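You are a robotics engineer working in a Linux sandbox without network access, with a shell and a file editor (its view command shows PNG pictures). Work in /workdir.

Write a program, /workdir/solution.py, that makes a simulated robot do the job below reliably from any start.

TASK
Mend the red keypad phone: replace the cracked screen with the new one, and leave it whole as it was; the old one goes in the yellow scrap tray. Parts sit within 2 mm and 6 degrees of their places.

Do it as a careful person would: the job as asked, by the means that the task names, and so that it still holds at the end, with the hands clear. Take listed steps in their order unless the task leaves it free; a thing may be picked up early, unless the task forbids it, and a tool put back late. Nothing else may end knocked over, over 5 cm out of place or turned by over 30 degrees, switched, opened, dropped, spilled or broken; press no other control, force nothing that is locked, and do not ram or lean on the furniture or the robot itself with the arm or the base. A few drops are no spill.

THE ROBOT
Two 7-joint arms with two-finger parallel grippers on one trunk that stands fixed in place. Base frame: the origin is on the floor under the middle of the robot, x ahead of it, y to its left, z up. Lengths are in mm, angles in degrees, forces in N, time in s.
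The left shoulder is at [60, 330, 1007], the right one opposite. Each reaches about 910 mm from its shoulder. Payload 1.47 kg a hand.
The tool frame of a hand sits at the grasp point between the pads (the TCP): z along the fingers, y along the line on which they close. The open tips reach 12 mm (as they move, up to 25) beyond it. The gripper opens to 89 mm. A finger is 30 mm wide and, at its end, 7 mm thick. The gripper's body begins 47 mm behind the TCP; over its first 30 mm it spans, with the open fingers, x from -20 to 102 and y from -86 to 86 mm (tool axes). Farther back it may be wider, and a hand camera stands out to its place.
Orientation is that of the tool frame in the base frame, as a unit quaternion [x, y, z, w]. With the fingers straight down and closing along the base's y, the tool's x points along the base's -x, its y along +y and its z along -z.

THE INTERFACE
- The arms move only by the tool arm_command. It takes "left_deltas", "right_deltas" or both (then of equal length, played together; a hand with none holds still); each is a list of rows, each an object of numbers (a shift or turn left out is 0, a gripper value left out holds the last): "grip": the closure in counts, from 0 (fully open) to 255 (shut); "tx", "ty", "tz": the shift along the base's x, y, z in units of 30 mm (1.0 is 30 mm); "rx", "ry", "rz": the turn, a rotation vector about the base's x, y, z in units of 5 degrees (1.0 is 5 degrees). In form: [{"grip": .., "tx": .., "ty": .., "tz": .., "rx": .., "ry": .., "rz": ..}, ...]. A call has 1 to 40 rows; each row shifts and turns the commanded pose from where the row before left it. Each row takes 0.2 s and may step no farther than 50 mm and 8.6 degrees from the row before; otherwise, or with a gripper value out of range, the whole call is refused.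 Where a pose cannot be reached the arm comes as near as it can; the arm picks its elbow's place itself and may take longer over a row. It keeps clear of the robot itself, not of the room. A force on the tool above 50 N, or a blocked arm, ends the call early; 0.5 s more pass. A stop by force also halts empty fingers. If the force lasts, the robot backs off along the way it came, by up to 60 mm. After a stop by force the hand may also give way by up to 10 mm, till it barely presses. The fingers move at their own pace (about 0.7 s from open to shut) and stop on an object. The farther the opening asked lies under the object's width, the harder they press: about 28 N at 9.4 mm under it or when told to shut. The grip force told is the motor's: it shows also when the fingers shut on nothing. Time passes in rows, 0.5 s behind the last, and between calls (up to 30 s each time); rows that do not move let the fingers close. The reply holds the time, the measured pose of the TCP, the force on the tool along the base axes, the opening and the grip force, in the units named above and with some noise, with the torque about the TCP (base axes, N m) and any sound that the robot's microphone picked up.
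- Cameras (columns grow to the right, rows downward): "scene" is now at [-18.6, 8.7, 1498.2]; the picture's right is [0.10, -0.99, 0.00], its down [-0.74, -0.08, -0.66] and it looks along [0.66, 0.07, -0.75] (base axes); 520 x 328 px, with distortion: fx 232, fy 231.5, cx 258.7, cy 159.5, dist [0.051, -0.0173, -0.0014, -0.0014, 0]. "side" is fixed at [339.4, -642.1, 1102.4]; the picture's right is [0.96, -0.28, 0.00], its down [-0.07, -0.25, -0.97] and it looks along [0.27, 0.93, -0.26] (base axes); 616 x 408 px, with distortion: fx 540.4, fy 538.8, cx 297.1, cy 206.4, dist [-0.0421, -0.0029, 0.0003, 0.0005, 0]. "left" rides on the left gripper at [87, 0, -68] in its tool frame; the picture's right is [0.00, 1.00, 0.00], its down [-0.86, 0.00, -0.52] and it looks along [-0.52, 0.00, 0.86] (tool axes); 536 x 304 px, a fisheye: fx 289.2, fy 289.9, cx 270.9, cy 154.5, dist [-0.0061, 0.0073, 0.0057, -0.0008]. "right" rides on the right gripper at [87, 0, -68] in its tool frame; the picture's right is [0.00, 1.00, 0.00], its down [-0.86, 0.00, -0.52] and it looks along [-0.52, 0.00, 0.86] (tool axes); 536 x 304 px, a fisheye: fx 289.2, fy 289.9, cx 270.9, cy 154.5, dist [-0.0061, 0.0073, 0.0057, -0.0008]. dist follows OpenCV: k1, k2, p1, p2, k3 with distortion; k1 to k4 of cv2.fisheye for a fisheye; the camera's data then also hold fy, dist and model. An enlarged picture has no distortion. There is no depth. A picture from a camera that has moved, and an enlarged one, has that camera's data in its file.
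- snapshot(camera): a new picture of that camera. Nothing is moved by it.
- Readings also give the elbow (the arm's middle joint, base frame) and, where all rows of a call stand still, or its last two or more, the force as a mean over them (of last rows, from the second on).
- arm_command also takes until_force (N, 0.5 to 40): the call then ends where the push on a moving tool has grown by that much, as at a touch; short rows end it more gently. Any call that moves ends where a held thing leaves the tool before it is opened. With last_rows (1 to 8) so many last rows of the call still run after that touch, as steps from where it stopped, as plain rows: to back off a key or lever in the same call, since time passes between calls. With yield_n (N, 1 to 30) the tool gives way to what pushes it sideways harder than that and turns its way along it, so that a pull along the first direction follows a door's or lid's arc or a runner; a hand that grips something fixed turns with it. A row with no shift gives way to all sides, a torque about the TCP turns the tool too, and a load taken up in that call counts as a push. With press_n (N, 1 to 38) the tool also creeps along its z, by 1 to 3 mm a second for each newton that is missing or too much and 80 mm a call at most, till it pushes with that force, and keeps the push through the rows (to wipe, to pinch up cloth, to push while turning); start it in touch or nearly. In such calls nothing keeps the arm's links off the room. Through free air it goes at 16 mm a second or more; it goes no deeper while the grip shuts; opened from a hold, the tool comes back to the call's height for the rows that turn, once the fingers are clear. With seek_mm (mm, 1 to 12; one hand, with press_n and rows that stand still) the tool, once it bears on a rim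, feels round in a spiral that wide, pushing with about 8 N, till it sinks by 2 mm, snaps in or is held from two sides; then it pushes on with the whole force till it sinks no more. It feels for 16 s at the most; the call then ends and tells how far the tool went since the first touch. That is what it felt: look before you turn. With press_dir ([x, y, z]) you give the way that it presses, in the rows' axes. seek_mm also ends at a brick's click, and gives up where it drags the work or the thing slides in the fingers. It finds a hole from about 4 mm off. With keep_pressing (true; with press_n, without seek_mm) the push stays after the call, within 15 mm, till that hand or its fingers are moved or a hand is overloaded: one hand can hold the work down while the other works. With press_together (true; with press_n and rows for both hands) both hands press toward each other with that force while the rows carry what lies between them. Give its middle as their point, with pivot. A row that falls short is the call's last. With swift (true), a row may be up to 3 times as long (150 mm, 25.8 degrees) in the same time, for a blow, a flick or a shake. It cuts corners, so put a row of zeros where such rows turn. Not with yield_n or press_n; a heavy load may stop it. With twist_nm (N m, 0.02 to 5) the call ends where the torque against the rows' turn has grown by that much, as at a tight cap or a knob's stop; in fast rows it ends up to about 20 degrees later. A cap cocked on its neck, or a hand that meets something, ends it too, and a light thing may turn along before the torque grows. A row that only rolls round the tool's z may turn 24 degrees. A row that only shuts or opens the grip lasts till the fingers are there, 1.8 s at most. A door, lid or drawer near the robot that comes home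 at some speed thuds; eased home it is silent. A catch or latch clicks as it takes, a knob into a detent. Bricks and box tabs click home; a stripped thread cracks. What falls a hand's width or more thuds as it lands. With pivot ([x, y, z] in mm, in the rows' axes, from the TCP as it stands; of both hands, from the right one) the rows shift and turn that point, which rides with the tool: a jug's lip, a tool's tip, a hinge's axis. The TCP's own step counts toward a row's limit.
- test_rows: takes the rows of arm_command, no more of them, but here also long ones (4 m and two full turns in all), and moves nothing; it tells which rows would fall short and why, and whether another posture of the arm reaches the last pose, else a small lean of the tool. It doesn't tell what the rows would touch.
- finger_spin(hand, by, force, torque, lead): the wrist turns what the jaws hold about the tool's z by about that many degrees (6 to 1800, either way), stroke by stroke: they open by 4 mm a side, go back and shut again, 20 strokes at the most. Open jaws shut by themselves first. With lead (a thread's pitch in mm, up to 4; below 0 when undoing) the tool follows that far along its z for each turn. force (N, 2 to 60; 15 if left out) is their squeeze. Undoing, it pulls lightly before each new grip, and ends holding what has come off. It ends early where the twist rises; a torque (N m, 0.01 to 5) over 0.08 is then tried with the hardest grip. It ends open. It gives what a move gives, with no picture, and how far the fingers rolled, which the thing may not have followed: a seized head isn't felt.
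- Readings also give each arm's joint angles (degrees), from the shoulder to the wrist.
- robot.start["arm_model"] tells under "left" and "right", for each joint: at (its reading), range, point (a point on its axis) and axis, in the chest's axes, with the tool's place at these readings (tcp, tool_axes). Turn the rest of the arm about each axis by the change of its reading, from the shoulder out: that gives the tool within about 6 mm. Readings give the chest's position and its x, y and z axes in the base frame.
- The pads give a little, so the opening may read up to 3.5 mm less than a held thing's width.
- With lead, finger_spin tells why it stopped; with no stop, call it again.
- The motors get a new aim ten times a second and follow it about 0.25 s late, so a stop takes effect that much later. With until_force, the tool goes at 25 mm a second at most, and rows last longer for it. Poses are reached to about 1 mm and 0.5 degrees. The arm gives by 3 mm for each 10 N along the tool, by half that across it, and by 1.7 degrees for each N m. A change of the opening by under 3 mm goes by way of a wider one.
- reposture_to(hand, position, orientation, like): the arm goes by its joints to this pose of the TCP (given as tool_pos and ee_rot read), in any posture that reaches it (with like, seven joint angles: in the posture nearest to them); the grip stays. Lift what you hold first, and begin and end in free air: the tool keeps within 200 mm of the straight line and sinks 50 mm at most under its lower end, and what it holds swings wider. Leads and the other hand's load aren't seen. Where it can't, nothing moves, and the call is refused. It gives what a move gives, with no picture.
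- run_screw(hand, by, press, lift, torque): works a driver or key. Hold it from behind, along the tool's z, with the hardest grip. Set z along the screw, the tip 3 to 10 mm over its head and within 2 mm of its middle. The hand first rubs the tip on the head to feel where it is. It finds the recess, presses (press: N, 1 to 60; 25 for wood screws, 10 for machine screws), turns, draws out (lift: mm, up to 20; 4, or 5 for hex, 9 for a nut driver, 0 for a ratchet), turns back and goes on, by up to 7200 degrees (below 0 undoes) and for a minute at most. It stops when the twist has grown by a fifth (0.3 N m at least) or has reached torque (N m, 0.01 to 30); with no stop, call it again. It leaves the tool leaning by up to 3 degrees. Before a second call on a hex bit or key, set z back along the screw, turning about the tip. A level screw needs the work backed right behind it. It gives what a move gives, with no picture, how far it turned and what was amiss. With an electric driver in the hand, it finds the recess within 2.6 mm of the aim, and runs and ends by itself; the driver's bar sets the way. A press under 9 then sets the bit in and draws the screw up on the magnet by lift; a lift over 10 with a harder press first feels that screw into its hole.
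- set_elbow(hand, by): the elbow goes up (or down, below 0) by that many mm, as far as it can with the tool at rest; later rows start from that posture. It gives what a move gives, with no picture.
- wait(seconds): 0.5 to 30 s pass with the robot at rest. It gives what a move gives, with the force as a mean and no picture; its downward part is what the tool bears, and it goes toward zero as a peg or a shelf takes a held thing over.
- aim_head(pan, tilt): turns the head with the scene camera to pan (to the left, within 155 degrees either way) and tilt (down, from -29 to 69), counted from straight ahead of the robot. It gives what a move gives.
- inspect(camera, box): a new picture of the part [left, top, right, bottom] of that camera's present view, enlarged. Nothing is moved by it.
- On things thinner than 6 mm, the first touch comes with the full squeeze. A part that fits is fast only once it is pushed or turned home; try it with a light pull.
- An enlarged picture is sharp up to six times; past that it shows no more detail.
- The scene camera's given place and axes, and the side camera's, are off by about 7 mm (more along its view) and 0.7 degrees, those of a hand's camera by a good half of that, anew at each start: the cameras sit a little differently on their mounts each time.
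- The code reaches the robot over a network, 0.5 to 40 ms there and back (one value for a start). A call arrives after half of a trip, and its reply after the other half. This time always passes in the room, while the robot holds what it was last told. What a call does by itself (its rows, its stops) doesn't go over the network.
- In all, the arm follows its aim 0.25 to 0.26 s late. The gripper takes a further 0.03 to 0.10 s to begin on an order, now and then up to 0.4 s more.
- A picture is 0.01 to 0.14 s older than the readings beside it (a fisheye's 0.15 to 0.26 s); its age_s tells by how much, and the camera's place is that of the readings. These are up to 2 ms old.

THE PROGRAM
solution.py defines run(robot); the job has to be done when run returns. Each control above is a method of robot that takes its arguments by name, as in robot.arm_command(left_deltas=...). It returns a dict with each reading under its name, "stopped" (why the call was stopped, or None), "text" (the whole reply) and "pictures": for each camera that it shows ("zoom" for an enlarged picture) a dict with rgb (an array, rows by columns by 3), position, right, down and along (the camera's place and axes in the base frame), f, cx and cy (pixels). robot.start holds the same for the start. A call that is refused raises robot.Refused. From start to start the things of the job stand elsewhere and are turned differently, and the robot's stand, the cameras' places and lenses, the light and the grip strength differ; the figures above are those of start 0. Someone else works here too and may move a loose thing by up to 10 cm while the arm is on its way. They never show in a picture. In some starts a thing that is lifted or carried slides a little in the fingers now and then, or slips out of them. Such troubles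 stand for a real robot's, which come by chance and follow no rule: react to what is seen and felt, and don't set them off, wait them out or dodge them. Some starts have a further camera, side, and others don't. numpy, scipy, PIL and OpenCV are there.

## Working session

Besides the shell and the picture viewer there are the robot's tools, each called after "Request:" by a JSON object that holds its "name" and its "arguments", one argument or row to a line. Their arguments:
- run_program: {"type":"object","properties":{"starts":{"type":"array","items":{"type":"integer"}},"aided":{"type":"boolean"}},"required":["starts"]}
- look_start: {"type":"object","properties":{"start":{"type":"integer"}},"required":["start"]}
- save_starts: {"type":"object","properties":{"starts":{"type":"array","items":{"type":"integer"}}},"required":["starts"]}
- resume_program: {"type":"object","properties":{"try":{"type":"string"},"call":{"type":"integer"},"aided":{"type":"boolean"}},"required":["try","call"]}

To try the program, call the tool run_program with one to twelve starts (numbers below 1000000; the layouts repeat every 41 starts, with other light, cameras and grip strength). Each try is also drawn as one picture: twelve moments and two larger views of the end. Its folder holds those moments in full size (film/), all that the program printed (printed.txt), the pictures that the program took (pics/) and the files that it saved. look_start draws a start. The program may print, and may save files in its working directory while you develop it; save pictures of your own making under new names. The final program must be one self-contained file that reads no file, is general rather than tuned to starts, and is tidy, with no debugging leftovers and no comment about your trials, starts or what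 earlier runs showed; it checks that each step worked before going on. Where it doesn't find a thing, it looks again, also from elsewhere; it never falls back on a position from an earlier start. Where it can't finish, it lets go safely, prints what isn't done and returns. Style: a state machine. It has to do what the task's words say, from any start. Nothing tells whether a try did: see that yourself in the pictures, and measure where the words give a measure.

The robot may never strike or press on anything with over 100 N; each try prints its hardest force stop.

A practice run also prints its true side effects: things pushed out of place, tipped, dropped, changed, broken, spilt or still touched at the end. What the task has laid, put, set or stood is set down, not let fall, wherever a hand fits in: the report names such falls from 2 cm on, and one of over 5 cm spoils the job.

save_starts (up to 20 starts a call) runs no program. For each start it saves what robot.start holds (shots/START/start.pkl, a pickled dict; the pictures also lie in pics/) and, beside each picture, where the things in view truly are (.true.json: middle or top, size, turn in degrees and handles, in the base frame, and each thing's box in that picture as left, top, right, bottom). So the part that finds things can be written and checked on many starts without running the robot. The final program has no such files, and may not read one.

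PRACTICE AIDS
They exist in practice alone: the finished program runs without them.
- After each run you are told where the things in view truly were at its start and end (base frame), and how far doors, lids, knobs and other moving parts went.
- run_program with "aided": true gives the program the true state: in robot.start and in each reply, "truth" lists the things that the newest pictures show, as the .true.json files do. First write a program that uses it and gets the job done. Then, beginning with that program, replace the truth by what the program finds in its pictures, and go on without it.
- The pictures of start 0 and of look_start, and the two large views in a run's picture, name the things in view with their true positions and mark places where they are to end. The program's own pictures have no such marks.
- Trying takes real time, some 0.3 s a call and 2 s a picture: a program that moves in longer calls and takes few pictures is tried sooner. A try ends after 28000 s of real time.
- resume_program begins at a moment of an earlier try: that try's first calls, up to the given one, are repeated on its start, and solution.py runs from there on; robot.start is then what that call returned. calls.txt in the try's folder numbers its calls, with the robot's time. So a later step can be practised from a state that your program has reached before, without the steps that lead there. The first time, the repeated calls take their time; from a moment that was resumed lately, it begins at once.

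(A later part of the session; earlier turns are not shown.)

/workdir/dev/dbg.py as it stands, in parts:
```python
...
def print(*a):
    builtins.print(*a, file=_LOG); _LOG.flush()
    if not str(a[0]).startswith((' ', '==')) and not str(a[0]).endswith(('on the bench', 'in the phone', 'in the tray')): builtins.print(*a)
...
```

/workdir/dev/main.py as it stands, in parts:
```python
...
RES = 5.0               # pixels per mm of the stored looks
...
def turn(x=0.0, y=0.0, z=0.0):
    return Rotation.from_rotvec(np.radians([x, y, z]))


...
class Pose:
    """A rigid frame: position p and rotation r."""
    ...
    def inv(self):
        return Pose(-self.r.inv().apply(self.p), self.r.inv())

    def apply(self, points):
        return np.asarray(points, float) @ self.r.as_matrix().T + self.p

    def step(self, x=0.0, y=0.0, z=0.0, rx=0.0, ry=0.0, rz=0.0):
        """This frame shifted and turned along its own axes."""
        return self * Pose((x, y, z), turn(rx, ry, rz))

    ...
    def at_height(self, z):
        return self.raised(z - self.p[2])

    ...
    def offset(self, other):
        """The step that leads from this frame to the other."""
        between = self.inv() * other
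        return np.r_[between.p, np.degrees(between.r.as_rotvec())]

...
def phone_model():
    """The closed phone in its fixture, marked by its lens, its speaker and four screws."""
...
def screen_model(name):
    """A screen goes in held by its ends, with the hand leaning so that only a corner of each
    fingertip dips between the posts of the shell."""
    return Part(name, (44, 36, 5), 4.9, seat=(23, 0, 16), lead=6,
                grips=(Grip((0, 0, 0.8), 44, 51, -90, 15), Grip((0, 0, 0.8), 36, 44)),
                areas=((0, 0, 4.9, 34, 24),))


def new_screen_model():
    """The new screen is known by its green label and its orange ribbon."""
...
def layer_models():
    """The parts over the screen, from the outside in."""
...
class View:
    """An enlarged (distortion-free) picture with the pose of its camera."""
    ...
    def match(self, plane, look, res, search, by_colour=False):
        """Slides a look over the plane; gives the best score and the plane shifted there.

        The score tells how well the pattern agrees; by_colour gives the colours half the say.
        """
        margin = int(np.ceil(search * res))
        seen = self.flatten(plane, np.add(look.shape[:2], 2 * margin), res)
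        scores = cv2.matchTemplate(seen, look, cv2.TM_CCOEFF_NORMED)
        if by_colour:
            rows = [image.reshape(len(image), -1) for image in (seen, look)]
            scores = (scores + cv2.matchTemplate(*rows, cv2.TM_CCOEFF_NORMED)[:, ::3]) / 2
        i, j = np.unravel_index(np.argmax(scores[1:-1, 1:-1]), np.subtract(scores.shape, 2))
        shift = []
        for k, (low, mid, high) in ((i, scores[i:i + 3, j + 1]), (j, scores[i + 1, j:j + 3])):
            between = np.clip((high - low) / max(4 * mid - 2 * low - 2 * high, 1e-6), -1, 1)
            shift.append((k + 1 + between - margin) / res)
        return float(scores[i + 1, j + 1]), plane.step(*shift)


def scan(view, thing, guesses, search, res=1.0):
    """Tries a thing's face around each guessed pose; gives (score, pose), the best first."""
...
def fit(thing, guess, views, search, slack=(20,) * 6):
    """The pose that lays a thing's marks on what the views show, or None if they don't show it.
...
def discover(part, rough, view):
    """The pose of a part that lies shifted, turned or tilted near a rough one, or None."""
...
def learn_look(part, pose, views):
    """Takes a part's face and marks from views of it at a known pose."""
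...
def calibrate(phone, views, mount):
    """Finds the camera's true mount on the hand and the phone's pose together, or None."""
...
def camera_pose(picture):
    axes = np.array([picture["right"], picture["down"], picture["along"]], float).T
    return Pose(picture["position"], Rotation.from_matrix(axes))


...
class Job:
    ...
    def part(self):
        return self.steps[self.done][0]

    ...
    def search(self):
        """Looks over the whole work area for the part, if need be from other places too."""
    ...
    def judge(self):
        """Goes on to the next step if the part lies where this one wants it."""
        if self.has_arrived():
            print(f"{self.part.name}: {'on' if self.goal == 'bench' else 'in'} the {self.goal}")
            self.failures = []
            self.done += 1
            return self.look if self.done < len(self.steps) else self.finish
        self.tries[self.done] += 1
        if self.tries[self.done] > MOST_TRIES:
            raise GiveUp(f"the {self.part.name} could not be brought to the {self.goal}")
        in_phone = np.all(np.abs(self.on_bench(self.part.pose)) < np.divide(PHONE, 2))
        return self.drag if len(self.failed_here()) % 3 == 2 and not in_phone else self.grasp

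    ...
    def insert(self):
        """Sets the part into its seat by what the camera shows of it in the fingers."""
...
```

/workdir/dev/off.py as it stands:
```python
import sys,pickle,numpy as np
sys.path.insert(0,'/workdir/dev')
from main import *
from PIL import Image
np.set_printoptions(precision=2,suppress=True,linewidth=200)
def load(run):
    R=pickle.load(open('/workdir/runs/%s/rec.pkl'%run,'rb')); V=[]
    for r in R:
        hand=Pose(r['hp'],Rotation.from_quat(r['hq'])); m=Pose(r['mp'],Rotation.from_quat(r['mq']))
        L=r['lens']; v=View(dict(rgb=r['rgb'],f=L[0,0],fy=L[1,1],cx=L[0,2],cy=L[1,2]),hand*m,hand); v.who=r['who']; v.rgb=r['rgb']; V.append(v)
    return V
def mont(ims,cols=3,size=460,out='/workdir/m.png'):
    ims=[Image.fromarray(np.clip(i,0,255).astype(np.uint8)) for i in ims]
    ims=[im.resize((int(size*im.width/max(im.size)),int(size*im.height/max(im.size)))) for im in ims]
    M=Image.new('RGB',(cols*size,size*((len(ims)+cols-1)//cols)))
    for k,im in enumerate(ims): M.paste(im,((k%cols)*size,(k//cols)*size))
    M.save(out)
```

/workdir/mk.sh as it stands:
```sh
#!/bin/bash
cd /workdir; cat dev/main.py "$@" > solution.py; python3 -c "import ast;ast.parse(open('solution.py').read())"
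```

```bash
cd /workdir && ./mk.sh && cat > dev/replay.py <<'E'
import sys,glob,json,re; sys.path.insert(0,'/workdir/dev')
from off import *
import main
R=pickle.load(open('/workdir/runs/031_start984/rec.pkl','rb'))
drawn=Pose(R[0]['mp'],Rotation.from_quat(R[0]['mq']))
def pics(run):
    fs=sorted(glob.glob('/workdir/runs/%s/pics/*_zoom.json'%run),key=lambda f:int(f.split('/')[-1].split('_')[0]))
    return {int(f.split('/')[-1].split('_')[0]):f for f in fs}
def view(f,mount):
    j=json.load(open(f)); j['rgb']=np.array(Image.open(f[:-5]+'.png').convert('RGB')); c=camera_pose(j); hand=c*drawn.inv()
    return View(j,hand*mount,hand)
def setup(run):
    P=pics(run); K=list(P); phone=phone_model()
    ph=[float(x) for x in re.search(r'found at \[(.*)\]',open('/workdir/runs/%s/printed.txt'%run).read()).group(1).split()]
    phone.pose=Pose(ph)
    mount,phone.pose=calibrate(phone,[view(P[k],drawn) for k in K[2:8]],drawn)
    cover=layer_models()[0]; seat=phone.pose.step(*cover.seat)
    learn_look(cover,seat,[view(P[k],mount) for k in K[9:12]][::-1])
    return P,K,mount,seat,cover
if __name__=='__main__':
    P,K,mount,seat,cover=setup('030_start984')
    print(np.array([m.point for m in cover.marks]))
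    for a,b,c in ((552,556,559),(599,602,605),(646,649,652),(693,696,699)):
        va,vb,vc=[view(P[k],mount) for k in (a,b,c)]
        print('scores',[round(va.match(seat.step(*m.point),m.look,RES,2)[0],2) for m in cover.marks], 'scan',[(round(s,2),seat.offset(p)) for s,p in scan(va,cover,[seat],6,2.0)])
        for g in (seat,seat.step(0.3,0.2,0.6,0.2,-0.6,0.2)):
            f=fit(cover,g,[va],6,(8,)*6); print(a,'fit',f and seat.offset(f))
        d=discover(cover,seat,va); print('  discover',d and seat.offset(d))
        f=fit(cover,seat,[vb],6,(8,)*6); print('  second',f and seat.offset(f))
        f=fit(cover,seat,[vb,vc],10); print('  pair',f and seat.offset(f))
E
python3 dev/replay.py; grep -E "learnt cover" -A0 runs/031_start984/log.txt; tail -32 runs/031_start984/log.txt | cut -c1-170
```

```text
[[26.33 -7.81 18.37]
 [28.74  7.35 18.37]
 [21.54  8.17 18.37]
 [41.47 -0.85 18.38]]
scores [1.0, 1.0, 1.0, 0.99] scan [(0.99, array([ 0.12, -0.07,  0.  ,  0.  ,  0.  ,  0.  ]))]
552 fit [ 0.06 -0.21  0.74 -0.65 -0.02 -0.04]
552 fit [ 0.07 -0.2   0.73 -0.62 -0.07 -0.04]
  discover [ 0.06 -0.21  0.74 -0.65 -0.02 -0.04]
  second [-0.12 -0.48  1.06 -2.31  0.59  0.06]
  pair [ 0.16  0.1   0.65 -0.43 -0.27  0.01]
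scores [0.99, 1.0, 0.99, 1.0] scan [(0.99, array([-0.09,  0.04,  0.  ,  0.  ,  0.  ,  0.  ]))]
599 fit [-0.21 -0.11  0.57 -0.73  0.05 -0.01]
599 fit [-0.19 -0.1   0.53 -0.69 -0.03 -0.01]
  discover [-0.21 -0.11  0.57 -0.73  0.05 -0.01]
  second [-0.06 -0.85  0.92 -2.05  0.44 -0.04]
  pair [ 0.04 -0.05 -0.48 -0.23 -0.07 -0.06]
scores [1.0, 1.0, 1.0, 0.99] scan [(0.99, array([ 0.12, -0.19,  0.  ,  0.  ,  0.  ,  0.  ]))]
646 fit [ 0.06 -0.31  0.77 -0.79 -0.02 -0.15]
646 fit [ 0.08 -0.3   0.75 -0.76 -0.09 -0.15]
  discover [ 0.06 -0.32  0.77 -0.8  -0.03 -0.15]
  second [-0.03 -0.3   0.92 -1.69  0.1  -0.14]
  pair [ 0.13  0.21  0.74  0.05 -0.36 -0.14]
scores [1.0, 0.99, 0.99, 0.99] scan [(0.99, array([-0.08,  0.04,  0.  ,  0.  ,  0.  ,  0.  ]))]
693 fit [-0.21 -0.29  0.71 -0.96  0.09  0.16]
693 fit [-0.2  -0.28  0.69 -0.93  0.04  0.15]
  discover [-0.21 -0.29  0.71 -0.96  0.09  0.16]
  second [-0.23 -0.35  0.88 -1.65  0.34  0.2 ]
  pair [-0.02  0.1   0.69 -0.13 -0.24  0.16]
    learnt cover 5 [18.3 18.3 18.3 18.3 18.3]
      ! t=517.9 [699.3 159.9 784.3] F [0.3, 0.1, -0.8] w 58.8 ['heard: snap', 'touch']
      ! t=519.7 [699.2 159.9 784.3] F [0.9, 0.0, 0.8] w 58.8 ['touch']
    feel 20.5 F6.0 went 15.5 True
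    fit check_hold 1 [99] [699.98 160.17 759.28] r[ 0.11  0.03 -0.06] d [-0.13 -0.01 -0.05  0.01  0.13  0.02]
    hold [-0.69  0.23  1.28  0.    0.19  0.17] w 58.8 gf 22.2 seat [-0.17 -0.25 -0.01  0.11  0.03 -0.15]
      ! t=523.3 [699.2 159.9 784.3] F [0.6, 0.7, -0.2] w 58.8 ['touch']
      ! t=525.8 [699.2 159.9 784.3] F [-0.6, 0.5, 0.5] w 58.8 ['touch']
    feel 12.0 F14.0 went 0.0 True
      ! t=527.9 [699.2 159.9 784.3] F [-0.2, 0.0, -0.2] w 58.8 ['touch']
      ! t=530.9 [699.2 159.9 784.3] F [1.2, -0.3, 0.4] w 58.8 ['touch']
      ! t=533.0 [699.2 159.9 784.3] F [0.9, 0.9, 0.9] w 58.8 ['touch']
    feel 6.0 F7.0 went 0.0 True
== release t=533 elbow_y<=235 [25.0, 50.7, -15.0, 73.8, 13.9, 57.1, 7.5]
== look t=535 elbow_y<=235 [25.1, 49.6, -15.2, 73.8, 13.6, 58.3, 7.7]
    fit locate 1 [100] [699.96 160.23 759.67] r[-1.04 -0.06 -0.09] d [ 0.1   0.15  0.39 -0.92 -0.13 -0.04]
    fit locate 2 [100, 101] [700.14 160.27 760.13] r[-0.5  -0.04 -0.08] d [0.18 0.03 0.46 0.54 0.02 0.02]
== judge t=541 elbow_y<=259 [29.4, 27.0, -19.1, 100.0, 9.0, 44.9, 7.4]
    pose [700.14 160.27 760.13] r[-0.5  -0.04 -0.08] seat [-0.01 -0.16  0.84 -0.5  -0.04 -0.16]
    truth red battery cover [700.0, 160.0, 768.0] -90.0 0
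cover: in the phone
== finish t=541 elbow_y<=-1000000000 [29.4, 27.0, -19.1, 100.0, 9.0, 44.9, 7.4]
== look t=541 elbow_y<=-1000000000 [29.4, 27.0, -19.1, 100.0, 9.0, 44.9, 7.4]
    fit locate 1 [102] [681.8   32.32 744.27] r[ 0.87 -0.12 -0.03] d [-0.07 -0.04 -0.13  0.1   0.08 -0.  ]
    fit locate 2 [102, 103] [681.82  32.28 744.26] r[ 0.37 -0.03  0.03] d [ 0.02 -0.04 -0.01 -0.5   0.09  0.07]
== judge t=547 elbow_y<=225 [37.2, 31.4, -18.2, 98.1, 8.4, 42.8, 16.8]
    pose [681.82  32.28 744.26] r[ 0.37 -0.03  0.03] seat 
    truth cracked screen [682.0, 32.0, 746.0] -90.0 0
    scan find_tray scrap tray 0.56 [681.27  31.3  740.29] r[0.   0.   0.09]
cracked screen: in the tray
== finish t=551 elbow_y<=290 [37.5, 7.2, -21.2, 86.8, -1.6, 73.3, 17.1]
the phone is mended
END 556.5 105 real 839 cpu 37
```

```bash
cd /workdir && cat > t.py <<'E'
import sys; sys.path.insert(0,'dev')
from replay import *
P,K,mount,seat,cover=setup('030_start984')
L=[view(P[k],mount) for k in K[9:12]][::-1]
va,vb,vc=[view(P[k],mount) for k in (552,556,559)]
for k in (46,42,552,556,559,564,51): print(k,seat.inv().apply(view(P[k],mount).hand.p),seat.inv().apply(view(P[k],mount).camera.p))
rng=np.random.default_rng(0)
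for n in range(14):
    s=seat.step(*rng.normal(0,0.12,3),rz=rng.normal(0,0.05))
    learn_look(cover,s,L)
    f=fit(cover,seat.step(*rng.normal(0,0.4,6)),[va],6,(8,)*6)
    print(len(cover.marks),[tuple(np.round(m.point,1).tolist()) for m in cover.marks],f and seat.offset(f))
E
python3 t.py; sed -n '/^55[0-9] /p;/^54[0-9] /p' runs/030_start984/calls.txt | head -30 | tr '\n' ';'
```

```text
46 [-38.65 -35.87 119.03] [ 36.43 -39.59 194.65]
42 [-37.35  40.71 119.16] [ 37.56  37.03 194.95]
552 [-37.43 -34.51 118.24] [ 38.36 -38.57 193.12]
556 [-34.53 -33.52 132.13] [ 41.26 -37.57 207.02]
559 [-36.33  42.97 134.25] [ 39.47  38.93 209.12]
564 [ 0.54  8.23 70.25] [ 86.95   8.04 132.71]
51 [ 0.67  1.15 69.26] [ 87.62  -2.79 130.87]
4 [(26.3, -7.8, 18.4), (28.7, 7.4, 18.4), (21.5, 8.2, 18.4), (41.5, -0.8, 18.4)] [ 0.1  -0.23  0.79 -0.64 -0.11 -0.04]
4 [(26.5, -7.5, 18.4), (28.9, 8.1, 18.4), (21.7, 7.7, 18.4), (41.4, -0.9, 18.4)] [-0.02 -0.17  0.55 -0.68  0.06 -0.04]
4 [(26.3, -8.0, 18.4), (28.9, 7.3, 18.4), (21.5, 8.2, 18.4), (41.5, -1.1, 18.4)] [ 0.07 -0.03  0.65 -0.66 -0.07 -0.03]
4 [(26.5, -7.8, 18.4), (28.9, 7.9, 18.4), (21.7, 7.8, 18.4), (41.5, -0.9, 18.4)] [-0.09 -0.25  0.8  -0.67  0.09  0.  ]
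4 [(26.5, -8.0, 18.3), (29.0, 7.2, 18.4), (21.8, 8.2, 18.3), (41.7, -1.0, 18.4)] [-0.15 -0.06  0.98 -0.62  0.12  0.02]
4 [(26.3, -7.4, 18.4), (28.7, 7.6, 18.4), (21.5, 7.8, 18.4), (41.5, -0.7, 18.4)] [ 0.11 -0.32  0.7  -0.58 -0.07 -0.02]
4 [(26.5, -7.4, 18.3), (29.0, 8.2, 18.3), (21.8, 7.8, 18.3), (41.5, -0.8, 18.4)] [-0.02 -0.37  0.99 -0.61  0.01 -0.08]
4 [(26.3, -7.6, 18.4), (28.7, 7.4, 18.4), (21.5, 8.2, 18.4), (41.5, -1.0, 18.4)] [ 0.03 -0.17  0.92 -0.7   0.07 -0.05]
4 [(26.3, -7.4, 18.4), (28.7, 7.5, 18.4), (21.5, 8.0, 18.4), (41.5, -0.7, 18.4)] [ 0.06 -0.24  0.7  -0.55  0.05 -0.08]
4 [(26.5, -7.6, 18.4), (28.9, 7.3, 18.4), (21.7, 7.6, 18.4), (41.5, -1.1, 18.4)] [ 0.06 -0.01  0.67 -0.66 -0.12 -0.09]
4 [(26.3, -7.6, 18.4), (28.7, 7.9, 18.4), (21.5, 7.8, 18.4), (41.5, -0.9, 18.4)] [ 0.15 -0.07  0.67 -0.61 -0.12 -0.1 ]
4 [(26.5, -7.6, 18.4), (28.9, 8.2, 18.4), (21.7, 7.8, 18.4), (41.5, -0.9, 18.4)] [-0.06 -0.23  0.86 -0.71  0.15 -0.01]
5 [(26.3, -7.6, 18.4), (28.7, 8.0, 18.4), (21.5, 7.8, 18.4), (20.3, -8.8, 18.4), (41.3, -1.0, 18.4)] [ 0.15 -0.06  0.73 -0.51 -0.02 -0.1 ]
4 [(26.5, -7.6, 18.4), (28.9, 8.0, 18.4), (21.7, 7.8, 18.4), (41.5, -1.0, 18.4)] [-0.06 -0.17  0.79 -0.6  -0.04  0.02]
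540 588.9 s inspect;541 591.5 s arm_command;542 594.2 s arm_command;543 595.2 s arm_command;544 597.9 s arm_command;545 600.8 s arm_command;546 601.7 s arm_command;547 603.0 s arm_command;548 603.9 s arm_command;549 605.2 s arm_command;550 606.2 s wait;551 606.2 s inspect;552 607.3 s arm_command;553 608.3 s wait;554 608.3 s inspect;555 609.9 s arm_command;556 610.9 s wait;557 610.9 s inspect;558 611.3 s test_rows;559 612.0 s arm_command;
```

```bash
cd /workdir && cat > t.py <<'E'
import sys; sys.path.insert(0,'dev')
from replay import *
P=pics('030_start984'); K=list(P)
phone=phone_model()
j=json.load(open(P[3])); j['rgb']=np.array(Image.open(P[3][:-5]+'.png').convert('RGB'))
phone.pose=scan(View(j,camera_pose(j)),phone,[Pose((650,200,740),turn(z=y)) for y in range(-90,90,10)],400,0.4)[0][1]
phone.pose=scan(view(P[8],drawn),phone,[phone.pose.step(rz=y) for y in range(-12,13,3)],60)[0][1]
print(phone.pose.p,phone.pose.yaw)
mount,pose=calibrate(phone,[view(P[k],drawn) for k in K[2:8]],drawn); print(pose.p,pose.yaw,drawn.offset(mount))
cover=layer_models()[0]; seat=pose.step(*cover.seat)
L=[view(P[k],mount) for k in K[9:12]][::-1]; va=view(P[552],mount)
rng=np.random.default_rng(1); bad=0
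for n in range(120):
    s=seat.step(*rng.normal(0,0.3,3),rz=rng.normal(0,0.15)) if n else seat
    learn_look(cover,s,L)
    f=fit(cover,s.step(*rng.normal(0,0.4,6)),[va],6,(8,)*6)
    if n==0 or f is None or abs(s.offset(f)).max()>2.5: print(n,len(cover.marks),[tuple(np.round(m.point,1).tolist()) for m in cover.marks],f and s.offset(f))
E
python3 t.py
```

```text
[699.03 162.69 740.  ] 0.0
[700.29 162.01 740.16] 0.010513956747773142 [ 1.49 -4.54  5.64 -0.25 -0.18 -0.2 ]
0 4 [(26.3, -7.8, 18.4), (28.7, 7.4, 18.4), (21.5, 8.2, 18.4), (41.5, -0.9, 18.4)] [ 0.03 -0.23  0.79 -0.7   0.05 -0.03]
2 4 [(26.3, -7.7, 18.4), (28.7, 7.5, 18.4), (21.5, 7.9, 18.4), (41.4, -0.7, 18.4)] [  7.17  -8.4   15.16 -17.69 -17.92  -7.18]
43 4 [(26.1, -7.4, 18.4), (28.5, 8.2, 18.4), (21.3, 8.0, 18.4), (41.1, -0.8, 18.4)] [  6.98  -8.56  15.65 -17.74 -17.63  -7.1 ]
```

```bash
cd /workdir && cp dev/main.py dev/main_v6.py && python3 - <<'E'
s=open('dev/main.py').read()
def rep(a,b,n=1):
    global s
    assert s.count(a)==n,(a,s.count(a))
    s=s.replace(a,b)
rep("""        The score tells how well the pattern agrees; by_colour gives the colours half the say.
""","""        The score tells how well the pattern agrees; by_colour gives the colours half the say.
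        Without it the nearest place is favoured, since small patterns such as slots repeat.
""")
rep("""[:, ::3]) / 2
        i, j = np.unravel_index(np.argmax(scores[1:-1, 1:-1]), np.subtract(scores.shape, 2))
""","""[:, ::3]) / 2
        away = np.sum((np.indices(scores.shape) / margin - 1) ** 2, axis=0)
        ranks = (scores if by_colour else scores - 0.06 * away)[1:-1, 1:-1]
        i, j = np.unravel_index(np.argmax(ranks), ranks.shape)
""")
rep("""        away = np.sum((np.indices(scores.shape) / margin - 1) ** 2, axis=0)
        ranks = (scores if by_colour else scores - 0.06 * away)[1:-1, 1:-1]
        i, j = np.unravel_index(np.argmax(ranks), ranks.shape)
""","""            ranks = scores
        else:
            ranks = scores - 0.06 * np.sum((np.indices(scores.shape) / margin - 1) ** 2, axis=0)
        i, j = np.unravel_index(np.argmax(ranks[1:-1, 1:-1]), np.subtract(ranks.shape, 2))
""")
open('dev/main.py','w').write(s)
E
cat > t.py <<'E'
import sys; sys.path.insert(0,'dev')
from replay import *
import main, main_v6
new,old=main.View.match,main_v6.View.match
rng=np.random.default_rng(1); tot={'old':[0,0,0],'new':[0,0,0]}; err={'old':[],'new':[]}
for d in sorted(glob.glob('runs/02[89]*')+glob.glob('runs/030*')):
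    run=d.split('/')[-1]; View.match=old
    P,K,mount,seat,cover=setup(run)
    L=[view(P[k],mount) for k in K[9:12]][::-1]
    last=K[-5:-3] if run.startswith('030') else K[-2:]
    if run.endswith('984'): last=[552,559]
    V=[view(P[k],mount) for k in last+[K[12]]]; line=''
    for n in range(12):
        s=seat.step(*rng.normal(0,0.3,3),rz=rng.normal(0,0.15)); g=s.step(*rng.normal(0,1.0,6))
        for name,fn in (('old',old),('new',new)):
            View.match=fn; learn_look(cover,s,L)
            for v in V:
                tot[name][0]+=1
                start=scan(v,cover,[g],6,2.0)[0][1]
                slot=sum(abs((s.inv()*v.match(start.step(*m.point),m.look,RES,2.5)[1]).p[0]-m.point[0])>1.7 for m in cover.marks)
                f=fit(cover,g,[v],6,(8,)*6); bad=f is None or abs(s.offset(f)).max()>5
                tot[name][1]+=slot>0; tot[name][2]+=bad
                if bad: line+=' %s(m%d,slot%d)'%(name,len(cover.marks),slot)
                else: err[name].append(s.offset(f))
    print(run,line,flush=True)
print('fits, with a mark on the wrong slot, bad poses',tot)
for k in err: print(k,np.std(err[k],axis=0))
E
python3 t.py
```

```text
028_start20  old(m4,slot1) old(m4,slot1) old(m4,slot1) old(m4,slot1) old(m4,slot1) old(m5,slot1)
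028_start21 
028_start22 
028_start23  old(m4,slot1)
028_start24  old(m5,slot1) old(m5,slot1) old(m5,slot1) old(m5,slot1) old(m5,slot1)
028_start25  old(m5,slot1)
029_start26  old(m4,slot1) old(m4,slot1)
029_start27  old(m5,slot1) old(m5,slot1) new(m5,slot1) old(m4,slot2) old(m4,slot2) old(m4,slot1) old(m4,slot1) old(m5,slot1) old(m5,slot2) old(m5,slot1) old(m4,slot1)
029_start28 
029_start29  old(m4,slot1) old(m4,slot1) old(m4,slot1) old(m4,slot1) old(m4,slot1) old(m4,slot1)
029_start30 
029_start31  old(m4,slot1) old(m4,slot1)
029_start32 
029_start33  old(m5,slot0) old(m5,slot1)
030_start984  old(m4,slot1) old(m4,slot1) old(m4,slot1) old(m4,slot1) old(m4,slot1)
030_start985 
030_start986  old(m5,slot1) old(m5,slot1) old(m5,slot1) old(m5,slot1) old(m5,slot1) old(m5,slot1) old(m5,slot1) old(m5,slot1)
030_start987  old(m5,slot1)
030_start988 
030_start989  old(m5,slot1) old(m5,slot1) old(m5,slot1)
030_start990  old(m5,slot1) old(m5,slot1)
030_start991 
030_start992 
030_start993  old(m5,slot1) old(m4,slot1) old(m4,slot1) old(m5,slot1) old(m4,slot1)
030_start994 
030_start995 
fits, with a mark on the wrong slot, bad poses {'old': [936, np.int64(245), np.int64(59)], 'new': [936, np.int64(8), np.int64(1)]}
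old [0.27 0.25 0.39 0.44 0.47 0.15]
new [0.18 0.22 0.33 0.36 0.28 0.11]
```

```bash
cd /workdir && python3 - <<'E'
s=open('dev/main.py').read()
a="""        self.tries[self.done] += 1
"""
b="""        if self.part.seated:
            print(f"{self.part.name}: does not sit right")
        self.tries[self.done] += 1
"""
assert s.count(a)==1
open('dev/main.py','w').write(s.replace(a,b))
E
cat > t.py <<'E'
import sys,re; sys.path.insert(0,'dev')
from replay import *
import main, main_v6
new,old=main.View.match,main_v6.View.match
worst=np.zeros(6)
for d in sorted(glob.glob('runs/029*')+glob.glob('runs/030*')):
    r=[]
    for fn in (old,new):
        View.match=fn; r.append(setup(d.split('/')[-1])[3])
    worst=np.maximum(worst,abs(r[0].offset(r[1])))
print('calibration, old against new, worst difference',worst)
# dropped parts: every logged look that needed discover
for run in ('025_start7','025_start11','025_start13','026_start18','027_start14'):
    V=load(run); L=open('runs/%s/log.txt'%run).read().split('\n')
    ph=[float(x) for x in re.search(r'found at \[(.*)\]','\n'.join(L)).group(1).split()]
    parts={p.name:p for p in (*layer_models(),screen_model('cracked screen'),new_screen_model())}
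    idx=[i for i,v in enumerate(V) if v.who=='part_picture']; n={'old':0,'new':0}; tot=0; name=None; last=0
    for i,l in enumerate(L):
        m=re.search(r'learnt (.*) \d+ \[',l)
        if m:
            p=parts[m.group(1)]
            nxt=next(int(re.search(r'fit grasp 4 \[(\d+)',x).group(1)) for x in L[i:] if 'fit grasp 4' in x)
            View.match=new; learn_look(p,Pose(ph).step(*p.seat),[V[nxt],V[nxt-1],V[nxt-2]])
        m=re.search(r'scan discover (.*) 0\.\d+ ',l)
        if m: name=m.group(1)
        m=re.search(r'fit discover 1 \[(\d+)\] \[(.*?)\] r\[(.*?)\]',l)
        if m:
            k=int(m.group(1)); true=Pose([float(x) for x in m.group(2).split()],turn(*[float(x) for x in m.group(3).split()])); tot+=1
            rough=Pose(true.p+(8,-10,0),turn(z=true.yaw+10)).at_height(ph[2])
            for nm,fn in (('old',old),('new',new)):
                View.match=fn; f=discover(parts[name],rough,V[k]); n[nm]+= f is not None and np.linalg.norm(f.p-true.p)<6
    print(run,tot,n,flush=True)
E
python3 t.py; awk 'length>100' dev/main.py; ./mk.sh; cmp solution.py dev/main.py && echo clean
```

```text
calibration, old against new, worst difference [0. 0. 0. 0. 0. 0.]
025_start7 0 {'old': 0, 'new': 0}
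025_start11 0 {'old': 0, 'new': 0}
025_start13 0 {'old': 0, 'new': 0}
clean
Traceback (most recent call last):
  File "/workdir/t.py", line 31, in <module>
    View.match=fn; f=discover(parts[name],rough,V[k]); n[nm]+= f is not None and np.linalg.norm(f.p-true.p)<6
                              ~~~~~^^^^^^
KeyError: 'board 0.84 [691.04 220.52 739.63] r[-25.    '
```

```bash
cd /workdir && sed -i "s/scan discover (\.\*) 0/scan discover ([a-z ]+) 0/; s/('025_start7','025_start11','025_start13','026_start18','027_start14')/('026_start14','026_start17','026_start18','027_start14','027_start17')/; s/sorted(glob.glob('runs\/029\*')+glob.glob('runs\/030\*'))/[]/" t.py && python3 t.py | tail -5
```

```text
026_start14 4 {'old': np.int64(4), 'new': np.int64(4)}
026_start17 3 {'old': np.int64(3), 'new': np.int64(3)}
026_start18 11 {'old': np.int64(11), 'new': np.int64(11)}
027_start14 4 {'old': np.int64(4), 'new': np.int64(4)}
027_start17 5 {'old': np.int64(5), 'new': np.int64(5)}
```

Request:
{"name": "run_program", "arguments": {
  "starts": [34,35,36,37,38,39,40,50012,61873,77777,123456,900001]
}}

```text
start 34: the program ran to its end; ended at 568 s after 542 calls; force stops 0; side effects: none; picture: runs/032_start34/film.png
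truly, at the start (base frame, mm): new screen middle [468.0, -46.0, 742.0], turned -60.0 degrees; red front shell middle [550.0, 160.0, 760.0], turned -90.0 degrees; red battery cover middle [550.0, 160.0, 768.0], turned -90.0 degrees; yellow scrap tray top [411.0, 151.0, 744.0], turned -1.0 degrees; kitchen scale middle [450.0, -250.0, 787.0], turned -90.0 degrees; yellow scrap tray middle [411.0, 151.0, 752.0], turned -1.0 degrees; kitchen scale tare button middle [364.0, -305.0, 797.0], slid to -0.0 (shut 0.0, open 2.0)
truly, at the end (base frame, mm): new screen middle [573.0, 159.0, 759.0], turned -90.0 degrees; red front shell middle [550.0, 160.0, 760.0], turned -90.0 degrees; red battery cover middle [550.0, 160.0, 768.0], turned -90.0 degrees; cracked screen middle [410.0, 152.0, 746.0], turned -90.0 degrees; yellow scrap tray top [411.0, 151.0, 744.0], turned -1.0 degrees; phone leaflet middle [761.0, 233.0, 873.0], turned -90.0 degrees; kitchen scale tare button middle [364.0, -305.0, 797.0], slid to -0.0 (shut 0.0, open 2.0); second left small parts cabinet drawer middle [654.0, -230.0, 953.0], slid to 0.0 (shut 0.0, open 125.0); kitchen scale middle [450.0, -250.0, 787.0], turned -90.0 degrees; yellow scrap tray middle [411.0, 151.0, 752.0], turned -1.0 degrees; third left small parts cabinet drawer middle [654.0, -230.0, 880.0], slid to 0.0 (shut 0.0, open 125.0); second second small parts cabinet drawer middle [751.0, -230.0, 953.0], slid to 0.0 (shut 0.0, open 125.0); bottom left small parts cabinet drawer middle [654.0, -230.0, 807.0], slid to 0.0 (shut 0.0, open 125.0); third second small parts cabinet drawer middle [751.0, -230.0, 880.0], slid to 0.0 (shut 0.0, open 125.0)
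truly, parts that move: kitchen scale tare button slides from 0 (shut) to 2 (open) mm: -0 at the start, -0 to -0 on the way, -0 at the end; top left drawer slides from 0 (shut) to 280 (open) mm: 0 at the start, 0 to 0 on the way, 0 at the end; lower left drawer slides from 0 (shut) to 280 (open) mm: 0 at the start, 0 to 0 on the way, 0 at the end; second left small parts cabinet drawer slides from 0 (shut) to 125 (open) mm: 0 at the start, 0 to 0 on the way, 0 at the end; third left small parts cabinet drawer slides from 0 (shut) to 125 (open) mm: 0 at the start, 0 to 0 on the way, 0 at the end; second second small parts cabinet drawer slides from 0 (shut) to 125 (open) mm: 0 at the start, 0 to 0 on the way, 0 at the end; bottom left small parts cabinet drawer slides from 0 (shut) to 125 (open) mm: 0 at the start, 0 to 0 on the way, 0 at the end; third second small parts cabinet drawer slides from 0 (shut) to 125 (open) mm: 0 at the start, 0 to 0 on the way, 0 at the end
phone found at [550.2 159.6 740. ]
cover: on the bench
battery: on the bench
inner frame: on the bench
board: on the bench
cracked screen: in the tray
new screen: in the phone
board: in the phone
inner frame: in the phone
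battery: in the phone
cover: in the phone
cracked screen: in the tray
the phone is mended

start 35: the program ran to its end; ended at 586 s after 553 calls; force stops 0; side effects: none; picture: runs/032_start35/film.png
truly, at the start (base frame, mm): new screen middle [433.0, 151.0, 742.0], turned -87.0 degrees; red front shell middle [550.0, 160.0, 760.0], turned -90.0 degrees; red battery cover middle [550.0, 160.0, 768.0], turned -90.0 degrees; yellow scrap tray top [519.0, 15.0, 744.0], turned -105.0 degrees; kitchen scale middle [450.0, -250.0, 787.0], turned -90.0 degrees; yellow scrap tray middle [519.0, 15.0, 752.0], turned -105.0 degrees; kitchen scale tare button middle [364.0, -305.0, 797.0], slid to -0.0 (shut 0.0, open 2.0); third left small parts cabinet drawer middle [655.0, -230.0, 880.0], slid to 0.0 (shut 0.0, open 125.0); bottom left small parts cabinet drawer middle [655.0, -230.0, 807.0], slid to 0.0 (shut 0.0, open 125.0)
truly, at the end (base frame, mm): new screen middle [572.0, 159.0, 759.0], turned -90.0 degrees; red front shell middle [550.0, 160.0, 760.0], turned -90.0 degrees; red battery cover middle [550.0, 160.0, 768.0], turned -90.0 degrees; cracked screen middle [518.0, 14.0, 746.0], turned -90.0 degrees; yellow scrap tray top [519.0, 15.0, 744.0], turned -105.0 degrees; top left small parts cabinet drawer middle [655.0, -230.0, 1026.0], slid to 0.0 (shut 0.0, open 125.0); kitchen scale tare button middle [364.0, -305.0, 797.0], slid to -0.0 (shut 0.0, open 2.0); second left small parts cabinet drawer middle [655.0, -230.0, 953.0], slid to 0.0 (shut 0.0, open 125.0); kitchen scale middle [450.0, -250.0, 787.0], turned -90.0 degrees; phone leaflet middle [819.0, 150.0, 873.0], turned -91.0 degrees; yellow scrap tray middle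 [519.0, 15.0, 752.0], turned -105.0 degrees; third left small parts cabinet drawer middle [655.0, -230.0, 880.0], slid to 0.0 (shut 0.0, open 125.0); second second small parts cabinet drawer middle [752.0, -230.0, 953.0], slid to 0.0 (shut 0.0, open 125.0); bottom left small parts cabinet drawer middle [655.0, -230.0, 807.0], slid to 0.0 (shut 0.0, open 125.0); third second small parts cabinet drawer middle [752.0, -230.0, 880.0], slid to 0.0 (shut 0.0, open 125.0)
truly, parts that move: kitchen scale tare button slides from 0 (shut) to 2 (open) mm: -0 at the start, -0 to -0 on the way, -0 at the end; third left small parts cabinet drawer slides from 0 (shut) to 125 (open) mm: 0 at the start, 0 to 0 on the way, 0 at the end; bottom left small parts cabinet drawer slides from 0 (shut) to 125 (open) mm: 0 at the start, 0 to 0 on the way, 0 at the end; top left drawer slides from 0 (shut) to 280 (open) mm: 0 at the start, 0 to 0 on the way, 0 at the end; lower left drawer slides from 0 (shut) to 280 (open) mm: 0 at the start, 0 to 0 on the way, 0 at the end; top left small parts cabinet drawer slides from 0 (shut) to 125 (open) mm: 0 at the start, 0 to 0 on the way, 0 at the end; second left small parts cabinet drawer slides from 0 (shut) to 125 (open) mm: 0 at the start, 0 to 0 on the way, 0 at the end; second second small parts cabinet drawer slides from 0 (shut) to 125 (open) mm: 0 at the start, 0 to 0 on the way, 0 at the end
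phone found at [550.1 160.1 740. ]
cover: on the bench
battery: on the bench
inner frame: on the bench
board: on the bench
cracked screen: in the tray
new screen: in the phone
board: not seen where it was
board: in the phone
inner frame: in the phone
battery: in the phone
cover: in the phone
cracked screen: in the tray
the phone is mended

start 36: the program ran to its end; ended at 561 s after 517 calls; force stops 0; side effects: none; picture: runs/032_start36/film.png
truly, at the start (base frame, mm): new screen middle [431.0, 229.0, 742.0], turned -87.0 degrees; red front shell middle [600.0, 260.0, 760.0], turned -90.0 degrees; red battery cover middle [600.0, 260.0, 768.0], turned -90.0 degrees; yellow scrap tray top [580.0, 128.0, 744.0], turned 119.0 degrees; kitchen scale middle [500.0, -150.0, 787.0], turned -90.0 degrees; kitchen scale tare button middle [414.0, -205.0, 797.0], slid to -0.0 (shut 0.0, open 2.0); yellow scrap tray middle [580.0, 128.0, 752.0], turned 119.0 degrees
truly, at the end (base frame, mm): new screen middle [623.0, 260.0, 759.0], turned -90.0 degrees; red front shell middle [600.0, 260.0, 760.0], turned -90.0 degrees; red battery cover middle [600.0, 260.0, 768.0], turned -90.0 degrees; cracked screen middle [580.0, 127.0, 746.0], turned -90.0 degrees; yellow scrap tray top [580.0, 128.0, 744.0], turned 119.0 degrees; yellow scrap tray middle [580.0, 128.0, 752.0], turned 119.0 degrees; kitchen scale tare button middle [414.0, -205.0, 797.0], slid to -0.0 (shut 0.0, open 2.0); phone leaflet middle [856.0, 314.0, 873.0], turned -74.0 degrees; kitchen scale middle [500.0, -150.0, 787.0], turned -90.0 degrees; top left small parts cabinet drawer middle [704.0, -130.0, 1026.0], slid to 0.0 (shut 0.0, open 125.0); second left small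 parts cabinet drawer middle [704.0, -130.0, 953.0], slid to 0.0 (shut 0.0, open 125.0); black pen middle [477.0, -588.0, 784.0], turned -17.0 degrees; rose gold phone middle [416.0, -615.0, 783.0], turned -17.0 degrees; third left small parts cabinet drawer middle [704.0, -130.0, 880.0], slid to 0.0 (shut 0.0, open 125.0); top second small parts cabinet drawer middle [801.0, -130.0, 1026.0], slid to 0.0 (shut 0.0, open 125.0); dark green phone middle [420.0, -633.0, 790.0], turned -25.0 degrees
truly, parts that move: kitchen scale tare button slides from 0 (shut) to 2 (open) mm: -0 at the start, -0 to -0 on the way, -0 at the end; top left drawer slides from 0 (shut) to 280 (open) mm: 0 at the start, 0 to 0 on the way, 0 at the end; top left small parts cabinet drawer slides from 0 (shut) to 125 (open) mm: 0 at the start, 0 to 0 on the way, 0 at the end; second left small parts cabinet drawer slides from 0 (shut) to 125 (open) mm: 0 at the start, 0 to 0 on the way, 0 at the end; third left small parts cabinet drawer slides from 0 (shut) to 125 (open) mm: 0 at the start, 0 to 0 on the way, 0 at the end; top second small parts cabinet drawer slides from 0 (shut) to 125 (open) mm: 0 at the start, 0 to 0 on the way, 0 at the end
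phone found at [600.2 260.  739.8]
cover: on the bench
battery: on the bench
inner frame: on the bench
board: on the bench
cracked screen: in the tray
new screen: in the phone
board: in the phone
inner frame: in the phone
battery: in the phone
cover: in the phone
cracked screen: in the tray
the phone is mended

start 37: the program ran to its end; ended at 708 s after 619 calls; force stops 0; side effects: none; picture: runs/032_start37/film.png
truly, at the start (base frame, mm): new screen middle [470.0, 82.0, 742.0], turned -105.0 degrees; red front shell middle [650.0, 160.0, 760.0], turned -90.0 degrees; red battery cover middle [650.0, 160.0, 768.0], turned -90.0 degrees; yellow scrap tray top [643.0, 0.0, 744.0], turned 136.0 degrees; kitchen scale middle [550.0, -250.0, 787.0], turned -90.0 degrees; kitchen scale tare button middle [464.0, -305.0, 797.0], slid to -0.0 (shut 0.0, open 2.0); top left small parts cabinet drawer middle [755.0, -230.0, 1026.0], slid to 0.0 (shut 0.0, open 125.0); second left small parts cabinet drawer middle [755.0, -230.0, 953.0], slid to 0.0 (shut 0.0, open 125.0); third left small parts cabinet drawer middle [755.0, -230.0, 880.0], slid to 0.0 (shut 0.0, open 125.0); yellow scrap tray middle [643.0, 0.0, 752.0], turned 136.0 degrees; bottom left small parts cabinet drawer middle [755.0, -230.0, 807.0], slid to 0.0 (shut 0.0, open 125.0); top second small parts cabinet drawer middle [852.0, -230.0, 1026.0], slid to 0.0 (shut 0.0, open 125.0); second second small parts cabinet drawer middle [852.0, -230.0, 953.0], slid to 0.0 (shut 0.0, open 125.0); top left drawer middle [525.0, -316.0, 649.0], slid to 0.0 (shut 0.0, open 280.0)
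truly, at the end (base frame, mm): new screen middle [673.0, 160.0, 759.0], turned -90.0 degrees; red front shell middle [650.0, 160.0, 760.0], turned -90.0 degrees; red battery cover middle [650.0, 160.0, 768.0], turned -90.0 degrees; cracked screen middle [644.0, -1.0, 746.0], turned -90.0 degrees; yellow scrap tray top [643.0, 0.0, 744.0], turned 136.0 degrees; kitchen scale tare button middle [464.0, -305.0, 797.0], slid to -0.0 (shut 0.0, open 2.0); phone leaflet middle [905.0, 218.0, 873.0], turned -105.0 degrees; yellow scrap tray middle [643.0, 0.0, 752.0], turned 136.0 degrees; kitchen scale middle [550.0, -250.0, 787.0], turned -90.0 degrees; top left small parts cabinet drawer middle [755.0, -230.0, 1026.0], slid to 0.0 (shut 0.0, open 125.0); second left small parts cabinet drawer middle [755.0, -230.0, 953.0], slid to 0.0 (shut 0.0, open 125.0); top second small parts cabinet drawer middle [852.0, -230.0, 1026.0], slid to 0.0 (shut 0.0, open 125.0); third left small parts cabinet drawer middle [755.0, -230.0, 880.0], slid to 0.0 (shut 0.0, open 125.0)
truly, parts that move: kitchen scale tare button slides from 0 (shut) to 2 (open) mm: -0 at the start, -0 to -0 on the way, -0 at the end; top left small parts cabinet drawer slides from 0 (shut) to 125 (open) mm: 0 at the start, 0 to 0 on the way, 0 at the end; second left small parts cabinet drawer slides from 0 (shut) to 125 (open) mm: 0 at the start, 0 to 0 on the way, 0 at the end; third left small parts cabinet drawer slides from 0 (shut) to 125 (open) mm: 0 at the start, 0 to 0 on the way, 0 at the end; bottom left small parts cabinet drawer slides from 0 (shut) to 125 (open) mm: 0 at the start, 0 to 0 on the way, 0 at the end; top second small parts cabinet drawer slides from 0 (shut) to 125 (open) mm: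 0 at the start, 0 to 0 on the way, 0 at the end; second second small parts cabinet drawer slides from 0 (shut) to 125 (open) mm: 0 at the start, 0 to 0 on the way, 0 at the end; top left drawer slides from 0 (shut) to 280 (open) mm: 0 at the start, 0 to 0 on the way, 0 at the end
phone found at [650.1 160.  740.2]
cover: on the bench
battery: on the bench
inner frame: on the bench
board: on the bench
cracked screen: in the tray
new screen: in the phone
board: in the phone
inner frame: slipped out of the fingers
inner frame: the fingers found no hold
inner frame: the fingers found no hold
inner frame: dragging it into the open
inner frame: in the phone
battery: in the phone
cover: in the phone
cracked screen: in the tray
the phone is mended

start 38: the program ran to its end; ended at 652 s after 597 calls; force stops 0; side effects: none; picture: runs/032_start38/film.png
truly, at the start (base frame, mm): new screen middle [532.0, 54.0, 744.0], turned -64.0 degrees; red front shell middle [700.0, 210.0, 760.0], turned -90.0 degrees; red battery cover middle [700.0, 210.0, 768.0], turned -90.0 degrees; yellow scrap tray top [669.0, 63.0, 744.0], turned 17.0 degrees; kitchen scale tare button middle [514.0, -255.0, 797.0], slid to -0.0 (shut 0.0, open 2.0); kitchen scale middle [600.0, -200.0, 787.0], turned -90.0 degrees; yellow scrap tray middle [669.0, 63.0, 752.0], turned 17.0 degrees; bottom left small parts cabinet drawer middle [804.0, -180.0, 807.0], slid to 0.0 (shut 0.0, open 125.0); top left drawer middle [575.0, -266.0, 649.0], slid to 0.0 (shut 0.0, open 280.0)
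truly, at the end (base frame, mm): new screen middle [723.0, 210.0, 759.0], turned -90.0 degrees; red front shell middle [700.0, 210.0, 760.0], turned -90.0 degrees; red battery cover middle [700.0, 210.0, 768.0], turned -90.0 degrees; cracked screen middle [669.0, 60.0, 746.0], turned -90.0 degrees; yellow scrap tray top [669.0, 63.0, 744.0], turned 17.0 degrees; phone leaflet middle [923.0, 200.0, 873.0], turned -90.0 degrees; kitchen scale tare button middle [514.0, -255.0, 797.0], slid to -0.0 (shut 0.0, open 2.0); yellow scrap tray middle [669.0, 63.0, 752.0], turned 17.0 degrees; kitchen scale middle [600.0, -200.0, 787.0], turned -90.0 degrees; second left small parts cabinet drawer middle [804.0, -180.0, 953.0], slid to 0.0 (shut 0.0, open 125.0); third left small parts cabinet drawer middle [804.0, -180.0, 880.0], slid to 0.0 (shut 0.0, open 125.0)
truly, parts that move: kitchen scale tare button slides from 0 (shut) to 2 (open) mm: -0 at the start, -0 to -0 on the way, -0 at the end; bottom left small parts cabinet drawer slides from 0 (shut) to 125 (open) mm: 0 at the start, 0 to 0 on the way, 0 at the end; top left drawer slides from 0 (shut) to 280 (open) mm: 0 at the start, 0 to 0 on the way, 0 at the end; lower left drawer slides from 0 (shut) to 280 (open) mm: 0 at the start, 0 to 0 on the way, 0 at the end; second left small parts cabinet drawer slides from 0 (shut) to 125 (open) mm: 0 at the start, 0 to 0 on the way, 0 at the end; third left small parts cabinet drawer slides from 0 (shut) to 125 (open) mm: 0 at the start, 0 to 0 on the way, 0 at the end
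phone found at [700.  209.7 739.6]
cover: on the bench
battery: on the bench
inner frame: on the bench
board: on the bench
cracked screen: in the tray
new screen: no room for the fingers
new screen: no room for the fingers
new screen: dragging it into the open
new screen: in the phone
board: in the phone
inner frame: in the phone
battery: in the phone
cover: in the phone
cracked screen: in the tray
the phone is mended

start 39: the program ran to its end; ended at 539 s after 507 calls; force stops 0; side effects: none; picture: runs/032_start39/film.png
truly, at the start (base frame, mm): new screen middle [472.0, 255.0, 742.0], turned -57.0 degrees; red front shell middle [600.0, 260.0, 760.0], turned -90.0 degrees; red battery cover middle [600.0, 260.0, 768.0], turned -90.0 degrees; yellow scrap tray top [583.0, 111.0, 744.0], turned 61.0 degrees; kitchen scale middle [500.0, -150.0, 787.0], turned -90.0 degrees; top left small parts cabinet drawer middle [704.0, -130.0, 1026.0], slid to 0.0 (shut 0.0, open 125.0); second left small parts cabinet drawer middle [704.0, -130.0, 953.0], slid to 0.0 (shut 0.0, open 125.0); kitchen scale tare button middle [414.0, -205.0, 797.0], slid to -0.0 (shut 0.0, open 2.0); third left small parts cabinet drawer middle [704.0, -130.0, 880.0], slid to 0.0 (shut 0.0, open 125.0); yellow scrap tray middle [583.0, 111.0, 752.0], turned 61.0 degrees; third second small parts cabinet drawer middle [801.0, -130.0, 880.0], slid to 0.0 (shut 0.0, open 125.0); top left drawer middle [475.0, -216.0, 649.0], slid to 0.0 (shut 0.0, open 280.0)
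truly, at the end (base frame, mm): new screen middle [623.0, 260.0, 759.0], turned -90.0 degrees; red front shell middle [600.0, 260.0, 760.0], turned -90.0 degrees; red battery cover middle [600.0, 260.0, 768.0], turned -90.0 degrees; cracked screen middle [582.0, 109.0, 746.0], turned -90.0 degrees; yellow scrap tray top [583.0, 111.0, 744.0], turned 61.0 degrees; phone leaflet middle [829.0, 269.0, 873.0], turned -104.0 degrees; kitchen scale tare button middle [414.0, -205.0, 797.0], slid to -0.0 (shut 0.0, open 2.0); yellow scrap tray middle [583.0, 111.0, 752.0], turned 61.0 degrees; kitchen scale middle [500.0, -150.0, 787.0], turned -90.0 degrees; top left small parts cabinet drawer middle [704.0, -130.0, 1026.0], slid to 0.0 (shut 0.0, open 125.0); second left small parts cabinet drawer middle [704.0, -130.0, 953.0], slid to 0.0 (shut 0.0, open 125.0); black pen middle [477.0, -588.0, 784.0], turned -17.0 degrees; rose gold phone middle [416.0, -615.0, 783.0], turned -17.0 degrees; third left small parts cabinet drawer middle [704.0, -130.0, 880.0], slid to 0.0 (shut 0.0, open 125.0); dark green phone middle [420.0, -633.0, 790.0], turned -25.0 degrees; second second small parts cabinet drawer middle [801.0, -130.0, 953.0], slid to 0.0 (shut 0.0, open 125.0)
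truly, parts that move: top left small parts cabinet drawer slides from 0 (shut) to 125 (open) mm: 0 at the start, 0 to 0 on the way, 0 at the end; second left small parts cabinet drawer slides from 0 (shut) to 125 (open) mm: 0 at the start, 0 to 0 on the way, 0 at the end; kitchen scale tare button slides from 0 (shut) to 2 (open) mm: -0 at the start, -0 to -0 on the way, -0 at the end; third left small parts cabinet drawer slides from 0 (shut) to 125 (open) mm: 0 at the start, 0 to 0 on the way, 0 at the end; third second small parts cabinet drawer slides from 0 (shut) to 125 (open) mm: 0 at the start, 0 to 0 on the way, 0 at the end; top left drawer slides from 0 (shut) to 280 (open) mm: 0 at the start, 0 to 0 on the way, 0 at the end; second second small parts cabinet drawer slides from 0 (shut) to 125 (open) mm: 0 at the start, 0 to 0 on the way, 0 at the end
phone found at [600.2 260.2 739.8]
cover: on the bench
battery: on the bench
inner frame: on the bench
board: on the bench
cracked screen: in the tray
new screen: in the phone
board: in the phone
inner frame: in the phone
battery: in the phone
cover: in the phone
cracked screen: in the tray
the phone is mended

start 40: the program ran to its end; ended at 568 s after 536 calls; force stops 0; side effects: none; picture: runs/032_start40/film.png
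truly, at the start (base frame, mm): new screen middle [419.0, 90.0, 742.0], turned -119.0 degrees; red front shell middle [550.0, 160.0, 760.0], turned -90.0 degrees; red battery cover middle [550.0, 160.0, 768.0], turned -90.0 degrees; yellow scrap tray top [570.0, -5.0, 744.0], turned -90.0 degrees; third left small parts cabinet drawer middle [654.0, -230.0, 880.0], slid to 0.0 (shut 0.0, open 125.0); kitchen scale middle [450.0, -250.0, 787.0], turned -90.0 degrees; yellow scrap tray middle [570.0, -5.0, 752.0], turned -90.0 degrees; kitchen scale tare button middle [364.0, -305.0, 797.0], slid to -0.0 (shut 0.0, open 2.0); bottom left small parts cabinet drawer middle [654.0, -230.0, 807.0], slid to 0.0 (shut 0.0, open 125.0); phone leaflet middle [748.0, 154.0, 873.0], turned -91.0 degrees; top left drawer middle [425.0, -316.0, 649.0], slid to 0.0 (shut 0.0, open 280.0)
truly, at the end (base frame, mm): new screen middle [573.0, 159.0, 759.0], turned -90.0 degrees; red front shell middle [550.0, 160.0, 760.0], turned -90.0 degrees; red battery cover middle [550.0, 160.0, 768.0], turned -90.0 degrees; cracked screen middle [569.0, -8.0, 746.0], turned -90.0 degrees; yellow scrap tray top [570.0, -5.0, 744.0], turned -90.0 degrees; phone leaflet middle [748.0, 154.0, 873.0], turned -91.0 degrees; top left small parts cabinet drawer middle [654.0, -230.0, 1026.0], slid to 0.0 (shut 0.0, open 125.0); kitchen scale tare button middle [364.0, -305.0, 797.0], slid to -0.0 (shut 0.0, open 2.0); second left small parts cabinet drawer middle [654.0, -230.0, 953.0], slid to 0.0 (shut 0.0, open 125.0); kitchen scale middle [450.0, -250.0, 787.0], turned -90.0 degrees; yellow scrap tray middle [570.0, -5.0, 752.0], turned -90.0 degrees; third left small parts cabinet drawer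 middle [654.0, -230.0, 880.0], slid to 0.0 (shut 0.0, open 125.0); second second small parts cabinet drawer middle [751.0, -230.0, 953.0], slid to 0.0 (shut 0.0, open 125.0); bottom left small parts cabinet drawer middle [654.0, -230.0, 807.0], slid to 0.0 (shut 0.0, open 125.0); third second small parts cabinet drawer middle [751.0, -230.0, 880.0], slid to 0.0 (shut 0.0, open 125.0)
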